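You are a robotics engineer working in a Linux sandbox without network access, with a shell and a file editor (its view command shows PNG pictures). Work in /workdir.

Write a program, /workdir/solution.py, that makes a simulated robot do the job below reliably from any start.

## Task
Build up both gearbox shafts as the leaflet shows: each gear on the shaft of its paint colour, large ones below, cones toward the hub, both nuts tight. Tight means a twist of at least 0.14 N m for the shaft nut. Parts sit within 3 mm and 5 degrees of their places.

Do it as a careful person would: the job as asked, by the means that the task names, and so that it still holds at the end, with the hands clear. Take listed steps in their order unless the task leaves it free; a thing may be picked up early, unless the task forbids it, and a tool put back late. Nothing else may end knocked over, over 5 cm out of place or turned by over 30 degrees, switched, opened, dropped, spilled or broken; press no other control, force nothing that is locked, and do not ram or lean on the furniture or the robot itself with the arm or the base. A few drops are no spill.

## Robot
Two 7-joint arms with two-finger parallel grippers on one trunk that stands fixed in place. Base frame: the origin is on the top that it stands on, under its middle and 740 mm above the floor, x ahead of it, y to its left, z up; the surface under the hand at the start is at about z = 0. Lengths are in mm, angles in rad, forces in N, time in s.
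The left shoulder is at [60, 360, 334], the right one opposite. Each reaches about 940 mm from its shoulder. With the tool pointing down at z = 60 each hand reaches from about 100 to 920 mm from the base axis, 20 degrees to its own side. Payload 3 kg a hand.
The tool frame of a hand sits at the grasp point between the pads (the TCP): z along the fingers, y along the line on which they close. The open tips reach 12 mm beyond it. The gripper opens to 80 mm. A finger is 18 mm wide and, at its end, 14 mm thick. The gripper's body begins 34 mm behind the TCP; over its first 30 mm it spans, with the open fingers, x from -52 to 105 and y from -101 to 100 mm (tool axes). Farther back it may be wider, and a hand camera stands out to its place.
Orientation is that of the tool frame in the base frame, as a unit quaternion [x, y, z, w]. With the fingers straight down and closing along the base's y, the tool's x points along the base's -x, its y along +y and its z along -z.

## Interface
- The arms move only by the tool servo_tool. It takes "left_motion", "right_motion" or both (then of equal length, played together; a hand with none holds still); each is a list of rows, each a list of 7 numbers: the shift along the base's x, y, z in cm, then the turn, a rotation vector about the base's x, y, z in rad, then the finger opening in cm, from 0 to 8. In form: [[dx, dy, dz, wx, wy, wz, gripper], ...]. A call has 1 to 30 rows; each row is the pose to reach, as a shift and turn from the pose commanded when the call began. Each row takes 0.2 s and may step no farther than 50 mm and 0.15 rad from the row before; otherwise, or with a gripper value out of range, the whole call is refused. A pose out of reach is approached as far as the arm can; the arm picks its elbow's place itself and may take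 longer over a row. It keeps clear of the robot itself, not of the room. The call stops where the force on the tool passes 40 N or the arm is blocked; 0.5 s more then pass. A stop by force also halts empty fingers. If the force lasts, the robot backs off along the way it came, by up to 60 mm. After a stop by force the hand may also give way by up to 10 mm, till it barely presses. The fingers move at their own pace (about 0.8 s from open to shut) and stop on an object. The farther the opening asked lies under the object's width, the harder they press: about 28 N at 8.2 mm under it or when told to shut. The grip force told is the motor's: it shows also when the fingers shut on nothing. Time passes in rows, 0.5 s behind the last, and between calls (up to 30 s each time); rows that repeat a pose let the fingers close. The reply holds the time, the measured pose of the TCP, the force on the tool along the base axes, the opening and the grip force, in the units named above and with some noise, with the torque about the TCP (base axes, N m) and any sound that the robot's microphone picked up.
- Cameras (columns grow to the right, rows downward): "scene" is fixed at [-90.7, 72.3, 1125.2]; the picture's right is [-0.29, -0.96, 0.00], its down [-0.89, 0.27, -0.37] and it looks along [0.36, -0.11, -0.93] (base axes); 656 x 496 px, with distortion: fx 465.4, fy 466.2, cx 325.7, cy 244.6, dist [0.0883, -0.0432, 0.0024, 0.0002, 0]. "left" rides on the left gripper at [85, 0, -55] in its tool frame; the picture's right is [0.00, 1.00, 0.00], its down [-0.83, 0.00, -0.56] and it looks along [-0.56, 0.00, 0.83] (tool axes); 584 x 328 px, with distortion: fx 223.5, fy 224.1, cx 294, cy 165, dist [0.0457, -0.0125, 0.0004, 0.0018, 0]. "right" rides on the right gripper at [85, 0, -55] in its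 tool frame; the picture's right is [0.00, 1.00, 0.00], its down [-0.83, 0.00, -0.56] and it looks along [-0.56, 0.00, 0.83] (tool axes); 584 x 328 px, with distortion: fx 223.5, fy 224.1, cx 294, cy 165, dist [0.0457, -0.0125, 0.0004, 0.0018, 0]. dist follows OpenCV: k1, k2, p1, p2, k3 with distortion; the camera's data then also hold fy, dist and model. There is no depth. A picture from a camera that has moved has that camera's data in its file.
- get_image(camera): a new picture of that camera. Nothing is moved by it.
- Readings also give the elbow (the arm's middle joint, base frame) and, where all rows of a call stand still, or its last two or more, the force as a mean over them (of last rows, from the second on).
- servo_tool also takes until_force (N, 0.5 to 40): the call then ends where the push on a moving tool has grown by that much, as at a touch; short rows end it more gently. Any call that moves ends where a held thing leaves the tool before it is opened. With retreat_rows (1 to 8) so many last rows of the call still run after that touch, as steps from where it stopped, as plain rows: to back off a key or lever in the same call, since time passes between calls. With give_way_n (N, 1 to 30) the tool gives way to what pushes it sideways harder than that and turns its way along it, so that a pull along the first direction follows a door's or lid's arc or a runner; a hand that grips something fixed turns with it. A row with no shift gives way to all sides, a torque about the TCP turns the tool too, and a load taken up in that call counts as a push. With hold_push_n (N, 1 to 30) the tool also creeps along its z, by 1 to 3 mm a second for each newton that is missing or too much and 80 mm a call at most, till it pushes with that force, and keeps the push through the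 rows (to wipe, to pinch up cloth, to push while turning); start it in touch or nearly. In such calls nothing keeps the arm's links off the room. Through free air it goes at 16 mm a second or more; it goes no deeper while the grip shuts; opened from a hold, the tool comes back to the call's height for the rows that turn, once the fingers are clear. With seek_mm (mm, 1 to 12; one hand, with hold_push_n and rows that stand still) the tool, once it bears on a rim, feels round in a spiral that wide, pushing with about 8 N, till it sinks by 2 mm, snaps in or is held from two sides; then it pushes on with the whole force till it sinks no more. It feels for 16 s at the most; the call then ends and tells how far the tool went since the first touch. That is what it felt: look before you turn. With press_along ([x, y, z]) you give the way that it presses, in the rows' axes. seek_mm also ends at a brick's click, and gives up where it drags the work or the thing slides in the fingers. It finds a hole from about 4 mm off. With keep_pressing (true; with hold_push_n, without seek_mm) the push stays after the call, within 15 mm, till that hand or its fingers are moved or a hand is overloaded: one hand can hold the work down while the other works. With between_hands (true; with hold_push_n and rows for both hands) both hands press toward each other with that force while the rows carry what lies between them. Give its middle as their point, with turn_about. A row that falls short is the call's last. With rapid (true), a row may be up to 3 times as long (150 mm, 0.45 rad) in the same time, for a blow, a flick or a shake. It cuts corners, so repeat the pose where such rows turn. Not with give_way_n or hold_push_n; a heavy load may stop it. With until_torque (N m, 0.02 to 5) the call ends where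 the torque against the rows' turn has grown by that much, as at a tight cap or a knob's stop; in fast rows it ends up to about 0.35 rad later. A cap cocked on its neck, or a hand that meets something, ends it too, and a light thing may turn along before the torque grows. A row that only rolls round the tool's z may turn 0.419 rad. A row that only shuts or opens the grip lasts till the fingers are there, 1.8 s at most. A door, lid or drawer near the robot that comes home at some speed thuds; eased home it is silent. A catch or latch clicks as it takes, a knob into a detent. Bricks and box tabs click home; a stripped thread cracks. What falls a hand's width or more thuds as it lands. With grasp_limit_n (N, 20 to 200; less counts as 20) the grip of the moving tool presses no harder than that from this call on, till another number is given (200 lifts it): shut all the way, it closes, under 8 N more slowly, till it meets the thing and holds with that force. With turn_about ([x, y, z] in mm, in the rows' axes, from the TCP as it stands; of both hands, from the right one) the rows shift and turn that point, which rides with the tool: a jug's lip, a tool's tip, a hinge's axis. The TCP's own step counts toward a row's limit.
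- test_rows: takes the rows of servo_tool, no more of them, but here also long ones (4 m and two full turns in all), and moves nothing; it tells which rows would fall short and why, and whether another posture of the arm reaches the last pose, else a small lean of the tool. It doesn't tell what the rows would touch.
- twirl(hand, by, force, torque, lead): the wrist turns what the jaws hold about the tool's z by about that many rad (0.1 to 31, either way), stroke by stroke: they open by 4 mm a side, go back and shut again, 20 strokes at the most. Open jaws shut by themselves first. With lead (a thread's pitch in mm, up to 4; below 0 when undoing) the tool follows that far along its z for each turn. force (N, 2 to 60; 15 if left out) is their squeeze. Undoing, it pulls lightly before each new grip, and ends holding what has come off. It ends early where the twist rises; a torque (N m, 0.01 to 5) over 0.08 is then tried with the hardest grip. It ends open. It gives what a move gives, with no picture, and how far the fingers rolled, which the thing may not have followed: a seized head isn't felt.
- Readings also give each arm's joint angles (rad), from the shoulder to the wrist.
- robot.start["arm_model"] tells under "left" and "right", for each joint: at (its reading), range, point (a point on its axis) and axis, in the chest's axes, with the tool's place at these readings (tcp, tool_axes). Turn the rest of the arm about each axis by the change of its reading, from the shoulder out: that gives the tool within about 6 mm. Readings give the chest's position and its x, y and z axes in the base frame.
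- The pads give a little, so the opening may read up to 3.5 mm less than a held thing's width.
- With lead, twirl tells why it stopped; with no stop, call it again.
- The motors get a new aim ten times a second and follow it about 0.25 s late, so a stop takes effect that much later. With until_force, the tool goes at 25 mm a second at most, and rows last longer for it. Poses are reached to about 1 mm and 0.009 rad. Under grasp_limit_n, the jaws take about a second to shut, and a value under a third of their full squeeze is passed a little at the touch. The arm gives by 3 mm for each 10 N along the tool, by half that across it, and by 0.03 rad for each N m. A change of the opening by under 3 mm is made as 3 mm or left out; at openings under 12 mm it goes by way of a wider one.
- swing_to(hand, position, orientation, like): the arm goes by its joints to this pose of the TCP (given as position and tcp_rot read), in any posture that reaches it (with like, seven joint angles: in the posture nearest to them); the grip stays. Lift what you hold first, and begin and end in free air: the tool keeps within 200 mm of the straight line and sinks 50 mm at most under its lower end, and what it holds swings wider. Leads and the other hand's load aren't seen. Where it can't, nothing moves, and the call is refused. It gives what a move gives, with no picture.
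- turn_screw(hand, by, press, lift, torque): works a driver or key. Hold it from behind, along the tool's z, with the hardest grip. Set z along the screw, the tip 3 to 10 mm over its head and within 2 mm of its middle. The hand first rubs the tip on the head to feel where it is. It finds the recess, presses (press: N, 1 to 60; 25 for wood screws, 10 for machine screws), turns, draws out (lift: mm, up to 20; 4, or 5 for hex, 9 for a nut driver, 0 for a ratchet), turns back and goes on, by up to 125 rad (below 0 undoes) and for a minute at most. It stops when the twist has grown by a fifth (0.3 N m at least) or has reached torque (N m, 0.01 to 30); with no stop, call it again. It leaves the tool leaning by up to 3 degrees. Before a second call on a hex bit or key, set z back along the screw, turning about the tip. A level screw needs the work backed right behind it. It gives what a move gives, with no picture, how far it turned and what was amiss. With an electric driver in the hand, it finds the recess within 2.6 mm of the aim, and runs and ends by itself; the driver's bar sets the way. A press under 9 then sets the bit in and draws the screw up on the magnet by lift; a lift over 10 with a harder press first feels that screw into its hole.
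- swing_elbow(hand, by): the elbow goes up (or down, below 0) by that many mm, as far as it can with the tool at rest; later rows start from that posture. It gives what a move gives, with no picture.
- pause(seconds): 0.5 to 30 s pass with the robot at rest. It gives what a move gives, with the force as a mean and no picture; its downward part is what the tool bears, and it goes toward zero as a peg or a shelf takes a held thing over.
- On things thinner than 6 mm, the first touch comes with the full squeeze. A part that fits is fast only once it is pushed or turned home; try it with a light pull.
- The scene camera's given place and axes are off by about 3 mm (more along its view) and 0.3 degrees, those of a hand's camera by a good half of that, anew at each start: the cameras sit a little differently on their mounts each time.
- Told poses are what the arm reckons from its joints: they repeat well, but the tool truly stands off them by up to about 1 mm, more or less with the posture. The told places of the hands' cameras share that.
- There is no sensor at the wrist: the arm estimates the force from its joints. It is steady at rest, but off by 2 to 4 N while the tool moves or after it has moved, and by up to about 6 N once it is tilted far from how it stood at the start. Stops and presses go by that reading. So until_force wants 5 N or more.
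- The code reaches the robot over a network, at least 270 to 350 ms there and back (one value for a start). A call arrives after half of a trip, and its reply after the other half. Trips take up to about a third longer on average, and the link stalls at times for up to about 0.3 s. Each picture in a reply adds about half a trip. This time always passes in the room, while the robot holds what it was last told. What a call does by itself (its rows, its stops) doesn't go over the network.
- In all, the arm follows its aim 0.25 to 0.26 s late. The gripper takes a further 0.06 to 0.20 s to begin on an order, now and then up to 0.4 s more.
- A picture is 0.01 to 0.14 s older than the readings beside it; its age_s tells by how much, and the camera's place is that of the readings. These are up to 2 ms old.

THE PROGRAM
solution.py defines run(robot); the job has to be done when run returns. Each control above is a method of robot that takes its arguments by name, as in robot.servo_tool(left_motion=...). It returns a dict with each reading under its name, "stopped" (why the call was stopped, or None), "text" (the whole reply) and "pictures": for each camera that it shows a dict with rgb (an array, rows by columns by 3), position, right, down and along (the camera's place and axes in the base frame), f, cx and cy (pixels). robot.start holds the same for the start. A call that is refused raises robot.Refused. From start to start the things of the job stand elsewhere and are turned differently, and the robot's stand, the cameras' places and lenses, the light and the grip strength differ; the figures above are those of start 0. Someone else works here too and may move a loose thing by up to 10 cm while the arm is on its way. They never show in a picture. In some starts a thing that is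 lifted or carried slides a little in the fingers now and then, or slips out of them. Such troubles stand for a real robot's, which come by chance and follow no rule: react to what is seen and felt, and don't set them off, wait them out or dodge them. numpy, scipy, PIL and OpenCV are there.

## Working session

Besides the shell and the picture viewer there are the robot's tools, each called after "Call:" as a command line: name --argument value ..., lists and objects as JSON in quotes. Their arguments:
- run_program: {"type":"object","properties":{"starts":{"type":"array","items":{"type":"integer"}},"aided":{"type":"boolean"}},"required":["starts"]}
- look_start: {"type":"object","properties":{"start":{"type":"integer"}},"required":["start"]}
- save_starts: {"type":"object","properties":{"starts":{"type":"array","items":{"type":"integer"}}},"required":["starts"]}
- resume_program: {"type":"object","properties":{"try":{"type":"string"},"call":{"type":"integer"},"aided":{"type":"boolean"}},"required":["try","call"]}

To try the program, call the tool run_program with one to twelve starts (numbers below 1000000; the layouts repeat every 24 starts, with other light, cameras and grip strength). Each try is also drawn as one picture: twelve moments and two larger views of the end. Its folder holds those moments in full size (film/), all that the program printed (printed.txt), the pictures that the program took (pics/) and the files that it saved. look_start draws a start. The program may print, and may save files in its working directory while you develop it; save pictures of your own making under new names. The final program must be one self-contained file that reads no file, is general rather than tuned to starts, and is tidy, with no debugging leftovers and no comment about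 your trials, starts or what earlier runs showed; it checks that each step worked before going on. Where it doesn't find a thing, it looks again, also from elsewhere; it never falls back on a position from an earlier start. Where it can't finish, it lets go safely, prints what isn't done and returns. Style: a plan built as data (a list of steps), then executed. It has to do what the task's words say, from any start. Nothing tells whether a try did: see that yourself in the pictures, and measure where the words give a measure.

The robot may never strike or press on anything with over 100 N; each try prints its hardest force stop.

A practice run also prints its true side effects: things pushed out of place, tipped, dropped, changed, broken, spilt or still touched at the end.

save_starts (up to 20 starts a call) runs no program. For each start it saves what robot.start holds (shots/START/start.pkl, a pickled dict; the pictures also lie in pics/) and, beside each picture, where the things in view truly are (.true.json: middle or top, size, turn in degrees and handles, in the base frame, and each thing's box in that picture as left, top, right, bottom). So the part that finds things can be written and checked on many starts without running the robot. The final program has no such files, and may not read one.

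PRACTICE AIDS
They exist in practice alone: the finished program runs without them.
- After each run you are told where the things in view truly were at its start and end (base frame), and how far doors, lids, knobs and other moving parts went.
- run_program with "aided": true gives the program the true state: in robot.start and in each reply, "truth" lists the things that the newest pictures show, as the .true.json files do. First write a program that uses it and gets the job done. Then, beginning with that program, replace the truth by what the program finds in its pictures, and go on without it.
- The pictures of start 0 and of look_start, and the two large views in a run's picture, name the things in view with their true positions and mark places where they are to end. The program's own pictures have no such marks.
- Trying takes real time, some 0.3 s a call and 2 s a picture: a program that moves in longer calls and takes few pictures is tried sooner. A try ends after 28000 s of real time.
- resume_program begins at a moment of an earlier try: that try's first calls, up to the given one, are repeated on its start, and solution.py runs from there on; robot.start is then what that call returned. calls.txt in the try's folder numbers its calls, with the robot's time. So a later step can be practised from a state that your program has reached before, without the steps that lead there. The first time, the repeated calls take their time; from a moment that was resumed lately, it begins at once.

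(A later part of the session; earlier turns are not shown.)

```bash
cd /workdir; ls; wc -l src/*.py; cat dev/mk.sh; cat dev/wrap.py | head -80
```

```text
__pycache__
dev
pics
runs
shots
solution.py
src
start0
   55 src/10_head.py
  134 src/20_kinds.py
  190 src/30_arm.py
  246 src/40_motion.py
  195 src/50_view.py
  192 src/60_find.py
  104 src/65_stray.py
  583 src/70_job.py
   37 src/80_plan.py
 1736 total
cd /workdir; cat src/*.py dev/wrap.py "$@" > solution.py; python -m py_compile solution.py

# ======== dev instrumentation
import pickle,time,traceback
np.set_printoptions(precision=2,suppress=True,linewidth=170)
_log=open('log.txt','w'); _D={'n':0,'truth':None,'job':None}
def _p(*a): _log.write(' '.join(map(str,a))+'\n'); _log.flush()
_call=Mover.call
def _c(self,control,**k):
    h=k.get('hand') or k.get('camera') or ('left' if 'left_motion' in k else 'right')
    try: r=_call(self,control,**k)
    except Trouble as e: _p('      !!',control,h,str(e).replace('swing_to was refused: it found no way there; nothing moved','')[:200],self.posture(h),np.array(k.get('like',[]))); raise
    _D['n']+=1
    if control=='get_image':
        p=dict(r['pictures'][h]); p['truth']=r.get('truth'); p['reading']={a:b for a,b in self.reading.items() if a not in('pictures','truth')}; p['hand']=h
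        p['mount']=_D['job'].mounts.get(h); p['png']=cv2.imencode('.png',p.pop('rgb'))[1]; pickle.dump(p,open(f"p{_D['n']:03d}.pkl",'wb')); _D['truth']=r.get('truth')
    if control=='get_image': _p(f"    {_D['n']:3d} pic",(p['position']-self.pose(h)[0])@self.pose(h)[1])
    elif h in HANDS:
        _p(f"    {_D['n']:3d} {r['t']:6.1f} {control[:6]} {h[0]}",self.pose(h)[0].round(1),np.array(r[h+'_ft_force']),r[h+'_grip_width'],*([r[h+'_wrist_torque'],r.get('fingers rolled')] if control in('twirl','pause') or 'until_torque' in k else []),(r['stopped'] or '').replace('the force on the tool changed by as much as was asked','FORCE').split('; the commanded')[0][:150],r.get('sound') or '',('\n'+r['text'][-400:]) if 'seek_mm' in k else '')
    return r
Mover.call=_c
def _near(place,d=40):
    T=[t for t in (_D['truth'] or []) if np.linalg.norm(np.array(t['centre'][:2])-place[:2])<d]
    return [(t['name'][-9:],t['centre'],t['tilt'],t['foot_top_z']) for t in sorted(T,key=lambda t:-t['centre'][2])[:2]]
_fe=fit_edges
def fit_edges(s,trials,guess,spread):
    v,share=_fe(s,trials,guess,spread); k=s(v)
    if len(v)>2: _p('   fit',k.kind.name,v,round(share,2),k.place,_near(k.place))
    elif 'shaft' not in k.kind.name or 'nut' in k.kind.name: _p('   loc',k.kind.name,round(share,2),k.place,_near(k.place,10))
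    return v,share
_cal=calibrate
def calibrate(v,s):
    m,pl,share=_cal(v,s); _p('   cal',len(v),m[:3],m[3:]*1000,*pl.values(),round(share,2)); return m,pl,share
_fp=find_parts
def find_parts(flats,*a,**k):
    r=_fp(flats,*a,**k); _p('   found',len(r),[(p.kind.name[-9:],int(p.place[0]),int(p.place[1]),round(p.fit,2)) for p in r]); return r
_bg=Mover.begin
def _b(self,ways,opening=None):
    w=_bg(self,ways,opening); _p('   way',len(ways),w.hand,round(w.merit),'yaw',round(np.degrees(np.arctan2(-w.axes[0,1],w.axes[1,1]))),'tilt',round(np.degrees(np.arccos(min(1,-w.axes[2,2])))),w.start,self.posture(w.hand)-w.start if abs(self.posture(w.hand)-w.start).max()>0.1 else ''); return w
Mover.begin=_b
_ji=Job.__init__
def _j(self,robot): _ji(self,robot); _D['job']=self
Job.__init__=_j
_ti=Trouble.__init__
def _t(self,*a):
    _ti(self,*a)
    if 'refused' not in a[0]: _p('   TROUBLE',*a)
Trouble.__init__=_t
_plan=plan; _RESUME=None
def _state(job): return dict(reading={k:v for k,v in job.mover.reading.items() if k not in('pictures','truth')},start=_D['start'],room=job.room,mounts=job.mounts,hand=job.hand,bench=None if job.bench is None else np.packbits(job.bench))
import io
class _P(pickle.Pickler):
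    def persistent_id(s,o):
        if isinstance(o,Kind): return ('kind',o.name)
        if isinstance(o,(Room,Part,Shaft)): return (type(o).__name__,o.__dict__)
class _U(pickle.Unpickler):
    def persistent_load(s,p):
        if p[0]=='kind': return [k for k in KINDS if k.name==p[1]][0]
        return globals()[p[0]](**{k:v for k,v in p[1].items() if k in globals()[p[0]].__dataclass_fields__})
def _step(i,name,action):
    def f(job,*a):
        if _RESUME and not _D.get('loaded'):
            S=_D['loaded']=_D['S']; job.room.__dict__.update(S['room'].__dict__); job.mounts=S['mounts']; job.hand=S['hand']; job.bench=np.unpackbits(S['bench'])[:len(BENCH_X)*len(BENCH_Y)].reshape(len(BENCH_X),-1)>0
            for h in HANDS: job.mover.asked[h]=job.mover.width(h)
        _p('##',name,'call',_D['n'],round(time.process_time())); _P(open(f"s{_D['n']:03d}.pkl",'wb')).dump({**_state(job),'step':i})
        return action(job,*a)
    return f
def plan():
    P=[(n,_step(i,n,a),x) for i,(n,a,x) in enumerate(_plan())]
    return P[_D['S']['step']:_RESUME[2]] if _RESUME else P
_print=print
def print(*a,**k): _print(*a,**k); _p('   PRINT',*a)
_run=run
def run(robot):
    if _RESUME:
        S=_D['S']=_U(open(f'/workdir/runs/{_RESUME[0]}/s{_RESUME[1]:03d}.pkl','rb')).load(); _D['n']=_RESUME[1]
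        robot.start={**S['start'],**S.get('reading',{}),**robot.start}
    _D['start']={k:v for k,v in robot.start.items() if k not in('pictures','truth')}
    try: _run(robot)
    except Exception: _p(traceback.format_exc()); print(traceback.format_exc()[-300:])
_ff=fit_fallen
```

```bash
cd /workdir; cat src/10_head.py src/20_kinds.py src/30_arm.py
```

```text
"""Builds up both gearbox shafts as the leaflet shows.

The hand cameras survey the bench and measure the shafts. Each part is then looked at
from close by, picked up, measured in the fingers, threaded on its shaft and checked on
its seat. Last, the nuts are run down and tightened. Lengths are in mm, angles in rad.
"""
from contextlib import suppress
from dataclasses import dataclass, field, replace

import cv2
import numpy as np
from scipy.ndimage import gaussian_filter
from scipy.optimize import least_squares
from scipy.sparse.csgraph import dijkstra
from scipy.spatial.transform import Rotation

HANDS = ("left", "right")
UP = np.array([0.0, 0.0, 1.0])


class Trouble(Exception):
    """A step did not go as it should."""


class NoWay(Trouble):
    """No arm can get to a pose."""


def unit(v):
    v = np.asarray(v, float)
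    return v / np.linalg.norm(v, axis=-1, keepdims=True)


def turn(rotvec):
    return Rotation.from_rotvec(rotvec).as_matrix()


def tool_axes(yaw, tilt=0.0):
    """Fingers down, turned by yaw and tilted about the line of closing (camera up if > 0)."""
    return turn([0, 0, yaw]) @ turn([0, tilt, 0]) @ np.diag([-1.0, 1.0, -1.0])


def yaw_of(axes):
    return np.arctan2(-axes[0, 1], axes[1, 1])


def lattice(*steps):
    return np.stack(np.meshgrid(*steps, indexing="ij"), -1).reshape(-1, len(steps))


def beads(start, end, radius):
    """A row of spheres (x, y, z, radius) that fills a capsule."""
    count = int(np.ceil(np.linalg.norm(np.subtract(end, start)) / radius)) + 1
    return np.column_stack([np.linspace(start, end, count), np.full(count, radius)])


# ---------------------------------------------------------------- the things of the job

LEAFLET_WIDTH, LEAFLET_HEIGHT, LEAFLET_LEAN = 420.0, 265.0, np.radians(63)
PLATE_HALF, PLATE_TOP = np.array([136.0, 56.0]), 14.0
SHAFT_TOP, SHAFT_SPACING = 138.0, 140.0
LOWER_EDGE = np.array([-9.0, 0.0, 12.0])        # of the finger tips when the tool is tilted, in the tool frame

# Red, green and blue of a face and of a wall, as shares of the bench top's colour.
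MATERIALS = {
    "steel": ((0.77, 0.82, 0.96), (0.42, 0.44, 0.50)),
    "iron": ((0.38, 0.41, 0.48), (0.22, 0.23, 0.26)),
    "black": ((0.26, 0.28, 0.33), (0.22, 0.23, 0.24)),
    "brass": ((0.68, 0.54, 0.26), (0.45, 0.35, 0.17)),
    "gold": ((0.72, 0.66, 0.40), (0.46, 0.39, 0.19)),
    "yellow": ((1.28, 1.08, 0.42), (0.95, 0.78, 0.25)),
    "blue": ((0.22, 0.38, 0.98), (0.14, 0.24, 0.62)),
    "red": ((0.48, 0.18, 0.20), (0.48, 0.18, 0.20))}


@dataclass(eq=False)
class Kind:
    """A round thing, the way up it has on the shaft. Heights count from its foot."""
    name: str
    drums: list                 # inner radius, outer radius, foot, top, material
    rims: list                  # radius and height of the circles that show as edges
    walls: list = ()            # radius, foot and top of the walls that show as edges
    count: int = 1
    grip_width: float = 0.0
    tip_height: float = 0.0     # how low the finger tips go to grip it
    upside_down: tuple = None   # those two for the thing on its head, unless both its ends are alike
    side_tilt: float = np.pi / 2

    def __post_init__(self):
        self.solids = np.array([drum[:4] for drum in self.drums], float)
        self.bore, self.radius = self.solids[:, 0].min(), self.solids[:, 1].max()
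        self.height = self.solids[:, 3].max()

    def inverted(self):
        if self.upside_down is None:
            return self
        drums = [(inner, outer, self.height - top, self.height - foot, material)
                 for inner, outer, foot, top, material in self.drums]
        return Kind(self.name, drums, [], grip_width=self.upside_down[0], tip_height=self.upside_down[1])

    def depth(self, up):
        """How far below its foot the thing reaches, for a direction given in its own axes."""
        return (self.solids[:, 1:2] * np.hypot(*up[:2]) - self.solids[:, 2:] * up[2]).max()


def large_gear(colour, radius):
    return Kind(f"large {colour} gear",
                [(11.2, 14.5, 0, 19, "steel"), (11.2, 17.1, 19, 27.5, "steel"), (14.5, 23.5, 14, 19, "iron"),
                 (14.5, radius - 1, 0.1, 13.9, "iron"), (radius - 11, radius - 5, 0, 14, colour)],
                rims=[(radius - 10.8, 14), (radius - 4.9, 14), (15.4, 27.5), (11.2, 26.5)],
                grip_width=46, tip_height=14.7, upside_down=(2 * radius, 14))


def small_gear(colour, radius):
    return Kind(f"small {colour} gear",
                [(11.2, 14.5, 0, 27.5, "steel"), (14.5, 17.1, 0, 8.5, "steel"), (14.5, 23.5, 8.5, 13.5, "iron"),
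                 (14.5, radius - 1, 13.5, 27.4, "iron"), (radius - 11, radius - 5, 26, 27.5, colour)],
                rims=[(radius - 11.1, 27.5), (radius - 4.8, 27.5), (11.3, 26.5)],
                grip_width=2 * radius, tip_height=14, upside_down=(2 * radius, 2))


def shaft_kind(colour):
    return Kind(f"{colour} shaft",
                [(0, 46, 0, 14, "black"), (0, 28.3, 14, 32.4, colour), (0, 15.2, 32.4, 40, "steel"),
                 (0, 11, 40, 119, "steel"), (0, 8, 119, SHAFT_TOP - 0.5, "steel")],
                rims=[(6.9, SHAFT_TOP), (28.3, 32.4), (28.3, 14)],
                walls=[(8, 124, 135), (11, 44, 116), (28.3, 16, 30)])


BEARING = Kind("bearing", [(11.2, 15.5, 0, 14, "steel"), (15.5, 21, 0, 14, "red"), (21, 25, 0, 14, "steel")],
               rims=[(15.7, 13.6), (20.9, 13.6), (25.1, 13.6), (25, 0.2), (11.4, 0.7)],
               count=2, grip_width=49, tip_height=4.5)
RING = Kind("synchro ring", [(17.8, 23.4, 0, 8, "brass")],
            rims=[(17.6, 6.8), (17.8, 0.5), (23, 7.3), (23, 0.5)], count=4, grip_width=47, tip_height=1.5)
HUB = Kind("synchro hub", [(11.2, 24, 4, 18, "iron"), (24, 30, 0, 22, "black")],
           rims=[(11.3, 17.2), (30, 22), (30, 0.1), (25.8, 22.2)], count=2, grip_width=60, tip_height=8)
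NUT = Kind("shaft nut", [(8.1, 15.2, 0, 2, "gold"), (8.1, 12.6, 2, 13, "gold")],
           rims=[(8.2, 13.2), (8.1, 1), (15.4, 0.6)], count=2, grip_width=24, tip_height=3.5,
           upside_down=(30, 5), side_tilt=1.8)
LARGE = {"yellow": large_gear("yellow", 42), "blue": large_gear("blue", 36)}
SMALL = {"yellow": small_gear("yellow", 30), "blue": small_gear("blue", 27)}
KINDS = [BEARING, RING, HUB, NUT, *LARGE.values(), *SMALL.values()]
SHAFTS = {colour: shaft_kind(colour) for colour in ("yellow", "blue")}


@dataclass(eq=False)
class Part:
    """A loose part: the place of its foot and its axes. One that has fallen may lie in any way."""
    kind: Kind
    place: np.ndarray
    axes: np.ndarray = field(default_factory=lambda: np.eye(3))
    fallen: bool = False

    def middle(self):
        return self.place + self.kind.height / 2 * self.axes[:, 2]

    def drum(self):
        """An upright drum round the part: place, radius and top."""
        lean = np.hypot(*self.axes[2, :2])
        return (self.middle(), np.hypot(self.kind.radius, self.kind.height / 2 * lean),
                self.place[2] + self.kind.depth(-self.axes[2]))

    def settled(self):
        """The same part; one that lies flat on the bench with the right end up counts as fallen no more."""
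        up = self.axes[2, 2] if self.kind.upside_down else abs(self.axes[2, 2])
        flat = up > 0.99 and self.middle()[2] < self.kind.height / 2 + 5
        return Part(self.kind, self.middle() * [1, 1, 0]) if flat else self

    def inverted(self):
        """The same part, with its head taken for its foot."""
        return Part(self.kind.inverted(), self.place + self.kind.height * self.axes[:, 2], self.axes * [1, -1, -1])

    def grip(self, yaw, tilt):
        """The pose of a tool that grips the part, turned and tilted so in the part's axes."""
        axes, side = tool_axes(yaw, tilt), 1 if tilt >= 0 else -1
        edge = self.kind.tip_height * UP + 9 * side * max(np.cos(2 * tilt), -0.5) ** 3 * np.cross(axes[:, 1], UP)
        return self.place + self.axes @ (edge - axes @ (LOWER_EDGE * [side, 1, 1])), self.axes @ axes


@dataclass(eq=False)
class Shaft:
    colour: str
    place: np.ndarray
    stack: list = field(default_factory=list)       # kind and seat of what is on it
    measured: dict = field(default_factory=dict)    # its place as each arm reckons it

    def drums(self):
        bare = [(10, SHAFT_TOP), (13, 120), (30, 33)]
        return bare + [(kind.radius, seat + kind.height) for kind, seat in self.stack]

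# ---------------------------------------------------------------- arms and room

# Capsules (link, start, end, radius) from the right arm's foot, with all joints at zero; the left is its mirror image.
LINK_SHAPES = [
    (0, (-85, 0, 55), (0, 0, 55), 72), (0, (0, 0, 110), (0, 0, 140), 61),
    (1, (0, 0, 190), (0, -70, 334), 58), (2, (0, 70, 334), (0, 0, 480), 58),
    (3, (0, 0, 530), (82, 52, 650), 58), (4, (82, -52, 650), (0, 0, 760), 58),
    (5, (0, 0, 790), (0, 10, 830), 56), (5, (0, 50, 860), (0, 90, 960), 34),
    (5, (0, 76, 1034), (0, 76, 1034), 54), (6, (0, 0, 1034), (0, 0, 1034), 52),
    (6, (-88, 0, 1000), (-88, 0, 1110), 46)]
# Capsules in the tool frame: palm, body, wrist handle, camera with its stalk.
HAND_SHAPES = [
    ((0, -82, -54), (0, 82, -54), 21), ((0, -72, -88), (0, 72, -88), 32),
    ((0, -65, -122), (0, 65, -122), 26), ((40, 0, -85), (85, 0, -57), 18), ((85, -8, -57), (85, 8, -57), 20)]
# Small spheres on the outer face of the box that sits on the hand, opposite the camera.
HAND_BOX = np.array([(-49, y, z, 3) for y in (-18, 0, 18) for z in (-46, -60, -75)], float)
# The camera mast between the arms, in the base frame.
MAST = np.vstack([
    beads((0, 0, 10), (0, 0, 35), 55), beads((0, 0, 70), (0, 0, 90), 32),
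    beads((-110, 0, 115), (46, 0, 115), 26), beads((-10, 0, 130), (-165, 0, 720), 28),
    beads((-165, 0, 720), (-165, 0, 900), 28), beads((-150, 0, 1000), (-150, 0, 1000), 130)])
REACH_LIMIT_X = 745.0


class Arm:
    """Kinematics and rough shape of one arm; every method takes a batch of postures."""

    def __init__(self, start, hand):
        model = start["arm_model"][hand]
        chest, axes = np.array(start["chest position"]), np.array(start["chest axes"])
        self.at = np.array(model["at"])
        self.low, self.high = np.array(model["range"]).T
        self.points = chest + np.array(model["point"]) @ axes
        self.axes = unit(np.array(model["axis"]) @ axes)
        self.tcp = chest + np.array(model["tcp"]) @ axes
        self.tool = Rotation.from_matrix((np.array(model["tool_axes"]) @ axes).T).as_matrix()
        self.foot = self.points[0] * [1, 1, 0]
        self.side = np.sign(self.foot[1])

        turns, shifts = self.links(np.zeros(7))
        centres, radii, owners = [], [], []
        for link, *capsule in LINK_SHAPES:
            row = beads(*capsule)
            centres.append((row[:, :3] * [1, -self.side, 1] + self.foot - shifts[0, link]) @ turns[0, link])
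            radii.append(row[:, 3])
            owners += [link] * len(row)
        for capsule in HAND_SHAPES:
            row = beads(*capsule)
            centres.append(self.tcp + row[:, :3] @ self.tool.T)
            radii.append(row[:, 3])
            owners += [7] * len(row)
        self.centres, self.radii, self.owners = np.vstack(centres), np.hstack(radii), np.array(owners)

    def links(self, q):
        """How each link has turned and shifted since the start."""
        q = np.atleast_2d(q)
        turns, shifts = [np.tile(np.eye(3), (len(q), 1, 1))], [np.zeros((len(q), 3))]
        for j in range(7):
            step = turn(np.outer(q[:, j] - self.at[j], self.axes[j]))
            offset = self.points[j] - step @ self.points[j]
            shifts.append(shifts[-1] + np.einsum("nab,nb->na", turns[-1], offset))
            turns.append(turns[-1] @ step)
        return np.stack(turns, 1), np.stack(shifts, 1)

    def pose(self, q):
        turns, shifts = self.links(q)
        return turns[:, 7] @ self.tcp + shifts[:, 7], turns[:, 7] @ self.tool

    def spheres(self, q):
        turns, shifts = self.links(q)
        return np.einsum("nkab,kb->nka", turns[:, self.owners], self.centres) + shifts[:, self.owners]

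    def slack(self, q):
        """The distance to the nearest joint limit."""
        return np.minimum(q - self.low, self.high - q).min(-1)

    def linearise(self, q, position, axes):
        """How far the tool is from the poses, and how the joints move it (300 mm count as 1 rad)."""
        turns, shifts = self.links(q)
        tcp = turns[:, 7] @ self.tcp + shifts[:, 7]
        twist = Rotation.from_matrix(axes @ (turns[:, 7] @ self.tool).transpose(0, 2, 1))
        lines = np.einsum("njab,jb->nja", turns[:, :7], self.axes)
        pivots = np.einsum("njab,jb->nja", turns[:, :7], self.points) + shifts[:, :7]
        return (np.hstack([(position - tcp) / 300, twist.as_rotvec()]),
                np.concatenate([np.cross(lines, tcp[:, None] - pivots) / 300, lines], 2))

    def solve(self, position, axes, q, steps=40):
        """Postures near q that put the tool at the poses, and which of them get there."""
        q = np.array(np.atleast_2d(q), float)
        for left in range(steps, 0, -1):
            error, jac = self.linearise(q, position, axes)
            inverse = jac @ np.linalg.inv(jac.transpose(0, 2, 1) @ jac + 1e-4 * np.eye(6))
            ease = np.maximum(self.low + 0.35 - q, 0) - np.maximum(q - self.high + 0.35, 0)
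            ease *= 0.5 * (left > 4)
            step = ease + np.einsum("nja,na->nj", inverse, error - np.einsum("nja,nj->na", jac, ease))
            step /= np.maximum(1, np.abs(step).max(1, keepdims=True) / 0.4)
            q = np.clip(q + step, self.low + 0.02, self.high - 0.02)
        return q, np.linalg.norm(self.linearise(q, position, axes)[0], axis=1) < 2e-3

    def shifted(self, start, shift):
        """Postures with the tool shifted; it may lean a little where that spares the joints."""
        q, (position, axes) = start, self.pose(start)
        weight = np.array([100, 100, 100, 3, 3, 10])
        for _ in range(5):
            error, jac = self.linearise(q, position + shift, axes)
            pull = np.einsum("nja,na->nj", jac * weight, error * weight) + start - q
            normal = (jac * weight) @ (jac * weight).transpose(0, 2, 1) + np.eye(7)
            q = q + np.linalg.solve(normal, pull[..., None])[..., 0]
        return q

    def bearing(self, position):
        return np.arctan2(position[1] - self.foot[1], position[0] - self.foot[0])

    def seed(self, position, yaw):
        """A first guess with the elbow up."""
        bearing = self.bearing(position)
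        middle = (self.low[6] + self.high[6]) / 2
        roll = (self.side * (yaw - bearing) - middle + np.pi) % (2 * np.pi) - np.pi + middle
        return np.array([-self.side * bearing, 0.2, 0.0, 2.1, 0.0, 0.85, roll])


@dataclass
class Room:
    """What the arms have to keep clear of."""
    leaflet: np.ndarray = None
    shafts: dict = field(default_factory=dict)
    loose: list = field(default_factory=list)

    def leaflet_gap(self, points):
        if self.leaflet is None:
            return np.maximum(470 - points[..., 0], points[..., 2] - LEAFLET_HEIGHT)
        x, y, z = np.moveaxis((points - [*self.leaflet[:2], 0]) @ turn([0, 0, self.leaflet[2]]), -1, 0)
        front = z * np.cos(LEAFLET_LEAN) - x * np.sin(LEAFLET_LEAN)
        across = np.maximum(front, z - LEAFLET_HEIGHT)
        aside = np.abs(y) - LEAFLET_WIDTH / 2
        return np.hypot(np.maximum(across, 0), np.maximum(aside, 0)) + np.minimum(np.maximum(across, aside), 0)

    def gap(self, points, skip=None):
        """The distance from points to the nearest thing on the bench, but for skip."""
        gap = np.minimum(self.leaflet_gap(points), REACH_LIMIT_X - points[..., 0])
        drums = [part.drum() for part in self.loose if part is not skip]
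        for shaft in self.shafts.values():
            if shaft is not skip:
                drums += [(shaft.place, *drum) for drum in shaft.drums()]
        for place, radius, top in drums:
            out = np.linalg.norm(points[..., :2] - place[:2], axis=-1) - radius
            over = points[..., 2] - top
            gap = np.minimum(gap, np.hypot(np.maximum(out, 0), np.maximum(over, 0)))
        if self.shafts:
            middle, axes = self.plate()
            beyond = np.abs((points - middle) @ axes) - [*PLATE_HALF, PLATE_TOP]
            gap = np.minimum(gap, np.linalg.norm(np.maximum(beyond, 0), axis=-1))
        return gap

    def plate(self):
        a, b = (shaft.place * [1, 1, 0] for shaft in self.shafts.values())
        return (a + b) / 2, np.column_stack([unit(b - a), np.cross(UP, unit(b - a)), UP])

    def plate_block(self):
        middle, axes = self.plate()
        return lattice([-1, 1], [-1, 1], [0, 1]) * [*PLATE_HALF + 2, PLATE_TOP] @ axes.T + middle

    def label_blocks(self):
        return [shaft.place + lattice([-29, 29], [-54, -31], [PLATE_TOP]) @ self.plate()[1].T
                for shaft in self.shafts.values()]

    def blocks(self):
        """The corners of convex blocks round the mast, the leaflet and the shafts."""
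        blocks = [prism(bead[:3], bead[3], -0.7 * bead[3], 0.7 * bead[3]) for bead in MAST if bead[2] < 400]
        if self.leaflet is not None:
            depth = LEAFLET_HEIGHT / np.tan(LEAFLET_LEAN)
            corners = np.array([(x, side * (LEAFLET_WIDTH / 2 + 5), z) for side in (-1, 1)
                                for x, z in ((-4, 0), (depth, LEAFLET_HEIGHT), (depth + 60, 0))])
            blocks.append(corners @ turn([0, 0, self.leaflet[2]]).T + [*self.leaflet[:2], 0])
        for shaft in self.shafts.values():
            blocks += [prism(shaft.place, radius + 2, 0, top) for radius, top in shaft.drums()]
        return blocks


def prism(place, radius, low, high):
    angles = np.linspace(0, 2 * np.pi, 12, endpoint=False)
    return place + np.array([(radius * np.cos(a), radius * np.sin(a), z) for a in angles for z in (low, high)])


def sphere_gap(centres, radii, others, other_radii):
    """The least gap between two sets of spheres, for each posture."""
    between = np.linalg.norm(centres[:, :, None] - others[:, None], axis=-1)
    return (between - radii[:, None] - other_radii).min((1, 2))
```

```bash
cd /workdir; cat src/40_motion.py src/50_view.py
```

```text
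# ---------------------------------------------------------------- moving

PARKED = np.array([-1.2, -0.2, 0.0, 2.2, 0.0, 1.14, 0.0])
FULLY_OPEN = 80.0
CARRYING_HEIGHT = 200.0
FREE_SWAY = 0.9                             # how far a load may be tilted on its way, if it cannot be kept level
CLEARANCE, LEAST_CLEARANCE = 10.0, 2.0      # between an arm and the things on the bench


def other(hand):
    return "right" if hand == "left" else "left"


@dataclass
class Way:
    """A pose of a tool, and the posture from which it goes there in a straight line."""
    hand: str
    position: np.ndarray
    axes: np.ndarray
    start: np.ndarray
    merit: float
    part: Part = None       # the part to grip, and the same with that end up which the hand comes from
    end: Part = None

    def is_like(self, way):
        return np.linalg.norm(self.position - way.position) < 10 and np.abs(self.axes - way.axes).max() < 0.1


class Mover:
    """Moves the hands, and keeps the latest readings."""

    def __init__(self, robot, room):
        self.robot, self.room, self.reading = robot, room, robot.start
        self.arms = {hand: Arm(robot.start, hand) for hand in HANDS}
        self.aim = {hand: self.pose(hand) for hand in HANDS}
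        self.asked = {hand: FULLY_OPEN for hand in HANDS}
        self.load = {hand: None for hand in HANDS}
        self.random = np.random.default_rng(0)

    def pose(self, hand):
        return (np.array(self.reading[f"{hand}_position"], float),
                Rotation.from_quat(self.reading[f"{hand}_tcp_rot"]).as_matrix())

    def posture(self, hand):
        return np.array(self.reading[f"{hand}_joint angles"], float)

    def width(self, hand):
        return self.reading[f"{hand}_grip_width"]

    def call(self, control, **arguments):
        try:
            reply = getattr(self.robot, control)(**arguments)
        except self.robot.Refused as refusal:
            raise Trouble(f"{control} was refused: {refusal}") from None
        self.reading = {**self.reading, **reply}
        return reply

    def margin(self, hand, q, opening=None, skip=None, idle_posture=None, clearance=CLEARANCE):
        """How much room to spare (mm, below 0 for too little) the arm has in each posture."""
        arm, idle = self.arms[hand], self.arms[other(hand)]
        idle_posture = self.posture(other(hand)) if idle_posture is None else idle_posture
        centres, radii = arm.spheres(q), arm.radii
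        half = (self.width(hand) if opening is None else opening) / 2 + 7
        tips = np.vstack([beads((0, side * half, 2), (0, side * half, -24), 10) for side in (-1, 1)])
        if self.load[hand] is not None:
            tips = np.vstack([tips, self.load[hand].shape()])
        corners = np.array([(x, side * (half + y), 12) for x in (-9, 9) for y in (-7, 5) for side in (-1, 1)])
        position, axes = arm.pose(q)
        tip_centres, box, corners = (position[:, None] + np.einsum("nab,kb->nka", axes, points[:, :3])
                                     for points in (tips, HAND_BOX, corners))
        near, far, end = arm.owners <= 2, arm.owners >= 3, arm.owners >= 5
        moving = np.concatenate([centres[:, far], tip_centres, box], 1)
        moving_radii = np.hstack([radii[far], tips[:, 3], HAND_BOX[:, 3]])
        return np.min([
            sphere_gap(centres[:, end], radii[end], centres[:, near], radii[near]) - 32,
            sphere_gap(moving, moving_radii, idle.spheres(idle_posture), idle.radii) - 36,
            sphere_gap(moving, moving_radii, MAST[None, :, :3], MAST[:, 3]) - 3,
            (self.room.gap(centres[:, far], skip) - radii[far]).min(1) - clearance,
            (centres[:, far, 2] - radii[far]).min(1) - 5,
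            2 * (self.room.gap(tip_centres, skip) - tips[:, 3]).min(1) - 6,
            2 * (self.room.gap(box) - HAND_BOX[:, 3]).min(1) - 6,
            5 * (box[..., 2] - HAND_BOX[:, 3]).min(1),
            30 * (np.minimum(corners[..., 2], self.room.gap(corners, skip)).min(1) - 0.5),
            300 * (arm.slack(q) - 0.03)], 0)

    def lean(self, hand, q):
        """How far from upright the hand holds its load in each posture, or else how far its fingers tilt."""
        up = -UP if self.load[hand] is None else self.load[hand].axes[:, 2]
        return np.arccos(np.clip(self.arms[hand].pose(q)[1][:, 2] @ up, -1, 1))

    def levelled(self, hand, q):
        """Postures near q that hold the load upright, and no higher than the shafts call for."""
        positions, axes = self.arms[hand].pose(q)
        positions[:, 2] = np.minimum(positions[:, 2], CARRYING_HEIGHT)
        axes = turn(np.cross(axes @ self.load[hand].axes[:, 2], UP) / np.sinc(self.lean(hand, q) / np.pi)[:, None]) @ axes
        q, found = self.arms[hand].solve(positions, axes, q, 20)
        return q[found]

    def stopovers(self, hand, ends, count, sway):
        """Clear postures that a swing may pass through: over its ends, and scattered between them."""
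        arm = self.arms[hand]
        places, axes, seeds = [], [], []
        for q in ends:
            (position,), (now,) = arm.pose(q)
            outward = unit((position - arm.foot) * [1, 1, 0])
            for rise in (40, 100, 180):
                for out in (-80, 0, 70, 150):
                    places.append(position + rise * UP + out * outward)
                    axes.append(now)
                    seeds.append(q)
        q, found = arm.solve(np.array(places), np.array(axes), np.array(seeds), 20)
        share = np.clip(self.random.uniform(-0.3, 1.3, (count, 3)), 0, 1)[:, [0, 1, 1, 1, 2, 2, 2]]
        scattered = (ends[0] + share * (ends[1] - ends[0])
                     + self.random.uniform(0, 1, (count, 1)) * [0, -0.6, 0, -0.4, 0, 0, 0]
                     + self.random.normal(size=(count, 7)) * [0.25, 0.2, 0.2, 0.2, 0.2, 0.25, 0.3])
        if self.load[hand] is not None and sway < FREE_SWAY:
            scattered = self.levelled(hand, scattered)
        q = np.vstack([q[found], scattered])
        return q[(self.margin(hand, q) > 15) & (self.lean(hand, q) < max(FREE_SWAY, self.lean(hand, ends).max() + 0.1))]

    def swing_is_clear(self, hand, start, end, sway):
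        share = np.linspace(0, 1, max(8, int(np.abs(end - start).max() / 0.04)))
        q = start + share[:, None] * (end - start)
        path, lean = self.arms[hand].pose(q)[0], self.lean(hand, q)
        line = path[0] + share[:, None] * (path[-1] - path[0])
        if np.linalg.norm(path - line, axis=1).max() > 180 or path[:, 2].min() < line[:, 2].min() - 8:
            return False
        if self.load[hand] is not None and lean.max() > max(lean[0], lean[-1]) + sway:
            return False
        margin = self.margin(hand, q)
        travelled = np.linalg.norm(path - path[0], axis=1), np.linalg.norm(path - path[-1], axis=1)
        wanted = np.minimum(margin[0] - 3 + 0.1 * travelled[0], margin[-1] - 3 + 0.1 * travelled[1])
        return bool((margin >= np.minimum(wanted, 15)).all())

    def route(self, hand, nodes, barred, sway):
        """The shortest chain of clear swings from the first node to the second, or None."""
        cost = np.linalg.norm((nodes[:, None] - nodes) * [1.5, 1.5, 1, 1, 0.7, 0.7, 0.4], axis=-1)
        too_high = np.maximum(self.arms[hand].pose(nodes)[0][:, 2] - CARRYING_HEIGHT, 0) * (self.load[hand] is not None)
        cost = 0.8 + cost + 0.15 * cost ** 2 + 0.01 * (too_high[:, None] + too_high)
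        cleared = set()
        for _ in range(250):
            toward = dijkstra(cost, indices=1, return_predecessors=True)[1]
            chain = [0]
            while chain[-1] > 1 or chain == [0]:
                chain.append(toward[chain[-1]])
            if chain[-1] < 0:
                break
            for a, b in zip(chain, chain[1:]):
                refused = any(np.allclose(nodes[[a, b]], pair, atol=0.05) for pair in barred)
                if (a, b) not in cleared and (refused or not self.swing_is_clear(hand, nodes[a], nodes[b], sway)):
                    cost[a, b] = cost[b, a] = 0
                    break
                cleared.add((a, b))
            else:
                return nodes[chain]
        return None

    def swing(self, hand, goal):
        """Goes by the joints to a posture, round whatever is in the way; tells whether it got there."""
        barred = []
        for count, sway in ((0, 0.15), (100, 0.15), (200, 0.15), (200, 0.3), (400, FREE_SWAY), (400, FREE_SWAY)):
            nodes = np.array([self.posture(hand), goal])
            if np.abs(nodes[0] - goal).max() < 0.02:
                return True
            if count:
                nodes = np.vstack([nodes, self.stopovers(hand, nodes, count, sway)])
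            chain = self.route(hand, nodes, barred, sway)
            if chain is None:
                continue
            for q in chain[1:]:
                if not self.try_swing(hand, q):
                    barred.append(np.array([self.posture(hand), q]))
                    break
            else:
                return True
            if sum(np.array_equal(end, goal) for _, end in barred) > 1:
                break
        return False

    def try_swing(self, hand, q):
        (position,), (axes,) = self.arms[hand].pose(q)
        try:
            self.call("swing_to", hand=hand, position=position.tolist(), like=q.tolist(),
                      orientation=Rotation.from_matrix(axes).as_quat().tolist())
        except Trouble:
            return False
        self.aim[hand] = position, axes
        if self.reading["stopped"]:
            self.aim[hand] = self.pose(hand)
            raise Trouble(f"the {hand} arm was stopped: {self.reading['stopped']}")
        return True

    def rows(self, hand, position, axes, pace):
        start, start_axes = self.aim[hand]
        shift, twist = position - start, Rotation.from_matrix(axes @ start_axes.T).as_rotvec()
        count = int(np.clip(np.ceil(max(np.linalg.norm(shift) / pace, np.linalg.norm(twist) / 0.12)), 1, 26))
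        return [[*(shift * i / count / 10).tolist(), *(twist * i / count).tolist(), self.asked[hand] / 10]
                for i in range(1, count + 1)]

    def glide(self, hand, position=None, axes=None, opening=None, pace=25, rest=0, **options):
        """Moves the tool in a straight line; tells whether it got there."""
        position = self.aim[hand][0] if position is None else np.asarray(position, float)
        axes = self.aim[hand][1] if axes is None else axes
        if opening is not None:
            self.asked[hand] = float(np.clip(opening, 0, FULLY_OPEN))
        rows = self.rows(hand, position, axes, pace)
        self.call("servo_tool", **{f"{hand}_motion": rows + rows[-1:] * rest}, **options)
        arrived = not self.reading["stopped"] and np.linalg.norm(self.pose(hand)[0] - position) < 3
        self.aim[hand] = self.pose(hand) if self.reading["stopped"] else (position, axes)
        return arrived

    def ways(self, hand, poses, opening, skip, clearance=CLEARANCE):
        """The clear ways to some poses, each given as (position, axes, way back, demerit)."""
        arm = self.arms[hand]
        positions, axes, backs, demerits = (np.array(column) for column in zip(*poses))
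        q, found = arm.solve(positions, axes, [arm.seed(position, yaw_of(tool)) for position, tool, *_ in poses])
        found &= (np.abs(q[:, 4]) < 1.6) & (q[:, 5] > 0.4 * np.abs(q[:, 4]) - 0.1)
        if not found.any():
            return []
        q, positions, axes, backs, demerits = (column[found] for column in (q, positions, axes, backs, demerits))
        starts = arm.shifted(q, backs)
        margin = np.minimum(*(self.margin(hand, each, opening, skip, PARKED, clearance) for each in (q, starts)))
        slack = np.minimum(arm.slack(q), arm.slack(starts))
        merits = (np.minimum(margin, 30) + 4 * np.minimum(margin, 5) + 40 * np.minimum(slack, 0.3)
                  - np.abs(q - [0, 0, 0, 0, 0, 0, -0.8]) @ [0, 0, 5, 0, 6, 0, 1] - demerits)
        return [Way(hand, positions[i], axes[i], starts[i], merits[i]) for i in np.flatnonzero(margin > 0)]

    def begin(self, ways, opening=None):
        """Goes to the start of the best of some ways that can be reached, and returns that way."""
        for _ in range(5):
            way = max(ways, key=lambda way: way.merit, default=None)
            if way is None:
                break
            ways = [each for each in ways if each.hand != way.hand or np.abs(each.start - way.start).max() > 0.35]
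            self.park(other(way.hand))
            if opening is not None and abs(self.width(way.hand) - opening) > 3:
                self.glide(way.hand, opening=opening)
            if self.swing(way.hand, way.start):
                return way
        raise NoWay("no hand finds a clear way there")

    def park(self, hand):
        if np.abs(self.posture(hand) - PARKED).max() > 0.2 and not self.swing(hand, PARKED):
            raise Trouble(f"the {hand} arm finds no clear way back")


# ---------------------------------------------------------------- pictures

class View:
    """A picture with its camera. A mount is a correction (shift, turn) in the camera's axes."""

    def __init__(self, picture, mount=None, tool=None):
        self.picture = picture
        self.rgb = picture["rgb"].astype(np.float32)
        self.told = Rotation.from_matrix(np.array([picture[a] for a in ("right", "down", "along")]).T).as_matrix()
        self.set_mount(np.zeros(6) if mount is None else mount)
        tones = np.sqrt(self.rgb)
        self.gradients = [gaussian_filter(tones, (0.8, 0.8, 0), order) for order in ((0, 1, 0), (1, 0, 0))]
        self.free = np.ones(self.rgb.shape[:2], np.uint8)
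        if tool is not None:
            self.mask_fingers(*tool)

    def set_mount(self, mount):
        self.centre = np.array(self.picture["position"], float) + self.told @ mount[:3]
        self.axes = self.told @ turn(mount[3:])

    def mask_fingers(self, position, axes, opening, holding=False):
        """Leaves out what the fingers hide; of a thing between them, only their near halves hide any."""
        inside = 0 if holding else -2
        for side in (-1, 1):
            corners = np.array([(x, side * (opening / 2 + y), z) for x in (4 if holding else -12, 12)
                                for y, z in ((inside, 14), (17, 14), (inside, -14), (5, -45), (36, -45))])
            outline = cv2.convexHull(self.project(position + corners @ axes.T).astype(np.int32))
            cv2.fillConvexPoly(self.free, outline, 0)

    def project(self, points):
        lens = self.picture
        local = (points - self.centre) @ self.axes
        flat = np.clip(local[..., :2] / np.maximum(local[..., 2:], 1e-3), -1.5, 1.5)
        x, y = flat[..., 0], flat[..., 1]
        k1, k2, p1, p2, k3 = lens.get("dist", np.zeros(5))
        r2 = x * x + y * y
        gain = 1 + r2 * (k1 + r2 * (k2 + r2 * k3))
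        u = x * gain + 2 * p1 * x * y + p2 * (r2 + 2 * x * x)
        v = y * gain + 2 * p2 * x * y + p1 * (r2 + 2 * y * y)
        return np.stack([u * lens["f"] + lens["cx"], v * lens.get("fy", lens["f"]) + lens["cy"]], -1)

    @staticmethod
    def sample(image, pixels):
        if not len(pixels):
            return np.zeros(pixels.shape[:-1] + image.shape[2:], np.float32)
        flat = pixels.reshape(len(pixels), -1, 2).astype(np.float32)
        values = cv2.remap(image, flat, None, cv2.INTER_LINEAR, borderMode=cv2.BORDER_CONSTANT)
        return values.reshape(pixels.shape[:-1] + image.shape[2:])

    def shows(self, pixels):
        return self.sample(self.free.astype(np.float32), pixels) > 0.99

    def slope(self, pixels, normals):
        """How fast the colour changes along the normals."""
        across, down = (self.sample(gradient, pixels) for gradient in self.gradients)
        return np.linalg.norm(across * normals[..., :1] + down * normals[..., 1:], axis=-1)


def cast(solids, origins, rays):
    """For each drum: how far the rays go until they meet it (inf if never), and if that is on a face."""
    inner, outer, low, high = np.float32(solids.T).reshape(4, -1, *[1] * (rays.ndim - 1))
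    (x, y, z), (u, v, w) = np.float32(np.moveaxis(origins, -1, 0)), np.float32(np.moveaxis(rays, -1, 0)) + 1e-6
    flat = u * u + v * v
    nearest = -(x * u + y * v) / flat
    aside = (x * v - y * u) ** 2 / flat
    hole, body = (np.sqrt(np.maximum(radius ** 2 - aside, 0) / flat) for radius in (inner, outer))
    first, last = np.minimum((low - z) / w, (high - z) / w), np.maximum((low - z) / w, (high - z) / w)
    entry = np.maximum(np.maximum(first, nearest - body), 0)
    entry = np.where((entry > nearest - hole) & (entry < nearest + hole), nearest + hole, entry)
    return np.where(entry < np.minimum(last, nearest + body), entry, np.inf), entry == first


@dataclass
class Sighting:
    """A thing as it may stand in a picture; screens are drums round its axis that hide some of it."""
    view: View
    kind: Kind
    place: np.ndarray
    axes: np.ndarray = field(default_factory=lambda: np.eye(3))
    screens: list = ()

    def project(self, points):
        return self.view.project(self.place + points @ self.axes.T)

    def outline(self):
        """Points on the edges that can be seen (in the thing's own axes), their pixels and normals."""
        eye = (self.view.centre - self.place) @ self.axes
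        points, along = [], []
        for radius, height in self.kind.rims:
            angle = np.linspace(0, 2 * np.pi, 48, endpoint=False)
            points.append(np.column_stack([radius * np.cos(angle), radius * np.sin(angle), np.full(48, height)]))
            along.append(np.cross(UP, points[-1]) / radius)
        for radius, low, high in self.kind.walls:
            graze = np.arccos(min(1, radius / np.hypot(*eye[:2])))
            for angle in np.arctan2(eye[1], eye[0]) + np.array([-graze, graze]):
                foot = radius * np.array([np.cos(angle), np.sin(angle), 0])
                points.append(np.linspace(foot + low * UP, foot + high * UP, int((high - low) / 2.5) + 2))
                along.append(np.tile(UP, (len(points[-1]), 1)))
        points, along = np.vstack(points), np.vstack(along)
        solids = np.vstack([self.kind.solids + [0.7, -0.7, 0.7, -0.7], *self.screens])
        seen = np.isinf(cast(solids, points, eye - points)[0]).all(0) & self.view.shows(self.project(points))
        pixels = self.project(points[seen])
        tangents = unit(self.project(points[seen] + 0.1 * along[seen]) - pixels)
        return points[seen], pixels, tangents[:, ::-1] * [1, -1]

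    def edges(self, search):
        """Where the picture has those edges, within search pixels of where they should be."""
        points, pixels, normals = self.outline()
        offsets = np.arange(-search - 0.25, search + 0.3, 0.25)
        strip = pixels[:, None] + offsets[:, None] * normals[:, None]
        slope = self.view.slope(strip, normals[:, None])
        peak = (slope[:, 1:-1] > slope[:, :-2]) & (slope[:, 1:-1] >= slope[:, 2:])
        rating = peak * slope[:, 1:-1] * np.exp(-0.5 * (offsets[1:-1] / search) ** 2)
        best, row = rating.argmax(1) + 1, np.arange(len(points))
        near = np.abs(offsets - offsets[best, None]) <= 1
        mass = near * np.maximum(slope - 0.7 * slope[row, best, None], 0) + 1e-9
        offset = (mass * offsets).sum(1) / mass.sum(1)
        found = self.view.shows(strip).all(1) & (rating.max(1) > 0.15)
        return Edges(points, pixels + offset[:, None] * normals, normals, found * np.minimum(slope[row, best], 1))


@dataclass
class Edges:
    points: np.ndarray
    pixels: np.ndarray
    normals: np.ndarray
    weights: np.ndarray

    def misses(self, sighting):
        return ((sighting.project(self.points) - self.pixels) * self.normals).sum(1)


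def settle(sightings, edges, start, guess, spread, slack):
    """The unknowns that lay the outlines on the edges, and the share of edges that are then met.

    sightings(unknowns) lists a Sighting for each Edges; spread tells how far off guess may be.
    """
    weights = np.hstack([found.weights for found in edges])

    def misses(values):
        return np.hstack([found.misses(sighting) for found, sighting in zip(edges, sightings(values))])

    def residuals(values):
        miss = misses(values)
        return np.hstack([weights * np.sign(miss) * np.sqrt(np.log1p((miss / slack) ** 2)), (values - guess) / spread])

    values = least_squares(residuals, start, x_scale=spread, max_nfev=12).x
    return values, ((np.abs(misses(values)) < 0.8) & (weights > 0)).sum() / max(len(weights), 30)


def fit_edges(sighting, trials, guess, spread):
    """Fits the unknowns of sighting(unknowns) to its picture, beginning with the best of the trials."""
    usual = sighting(guess)
    points, _, normals = usual.outline()
    if len(points) < 20:
        return np.array(guess), 0.0
    pixels = np.array([sighting(trial).project(points) for trial in trials])
    values = trials[np.minimum(usual.view.slope(pixels, normals), 0.8).sum(1).argmax()]
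    for search in (2.5, 1.75, 1.5):
        values, share = settle(lambda v: [sighting(v)], [sighting(values).edges(search)],
                               values, guess, spread, search / 3)
    return values, share


def locate(view, kind, place, reach):
    """Where a thing stands upright within reach of a place, and the share of its edges that are met."""
    steps = np.arange(-reach, reach + 0.1, 0.75)
    shift, share = fit_edges(lambda v: Sighting(view, kind, place + [*v, 0]),
                             lattice(steps, steps), np.zeros(2), np.full(2, reach))
    return place + [*shift, 0], share


def calibrate(views, shafts):
    """A camera's mount and the shafts' places, from pictures of them as (view, colour)."""
    edges = []
    for view, colour in views:
        place, _ = locate(view, SHAFTS[colour], shafts[colour].place, 9)
        edges.append(Sighting(view, SHAFTS[colour], place).edges(1.5))

    def places(values):
        return {colour: shafts[colour].place + [*shift, values[6]]
                for colour, shift in zip(shafts, values[7:].reshape(2, 2))}

    def sightings(values):
        for view, _ in views:
            view.set_mount(values[:6])
        return [Sighting(view, SHAFTS[colour], places(values)[colour]) for view, colour in views]

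    guess, spread = np.zeros(11), np.array([2, 2, 2, 0.004, 0.004, 0.004, 0.5, 5, 5, 5, 5])
    values, _ = settle(sightings, edges, guess, guess, spread, 3)
    for search in (2.5, 1.5, 1.5):
        edges = [sighting.edges(search) for sighting in sightings(values)]
        values, share = settle(sightings, edges, values, guess, spread, search / 3)
    return values[:6], places(values), share
```

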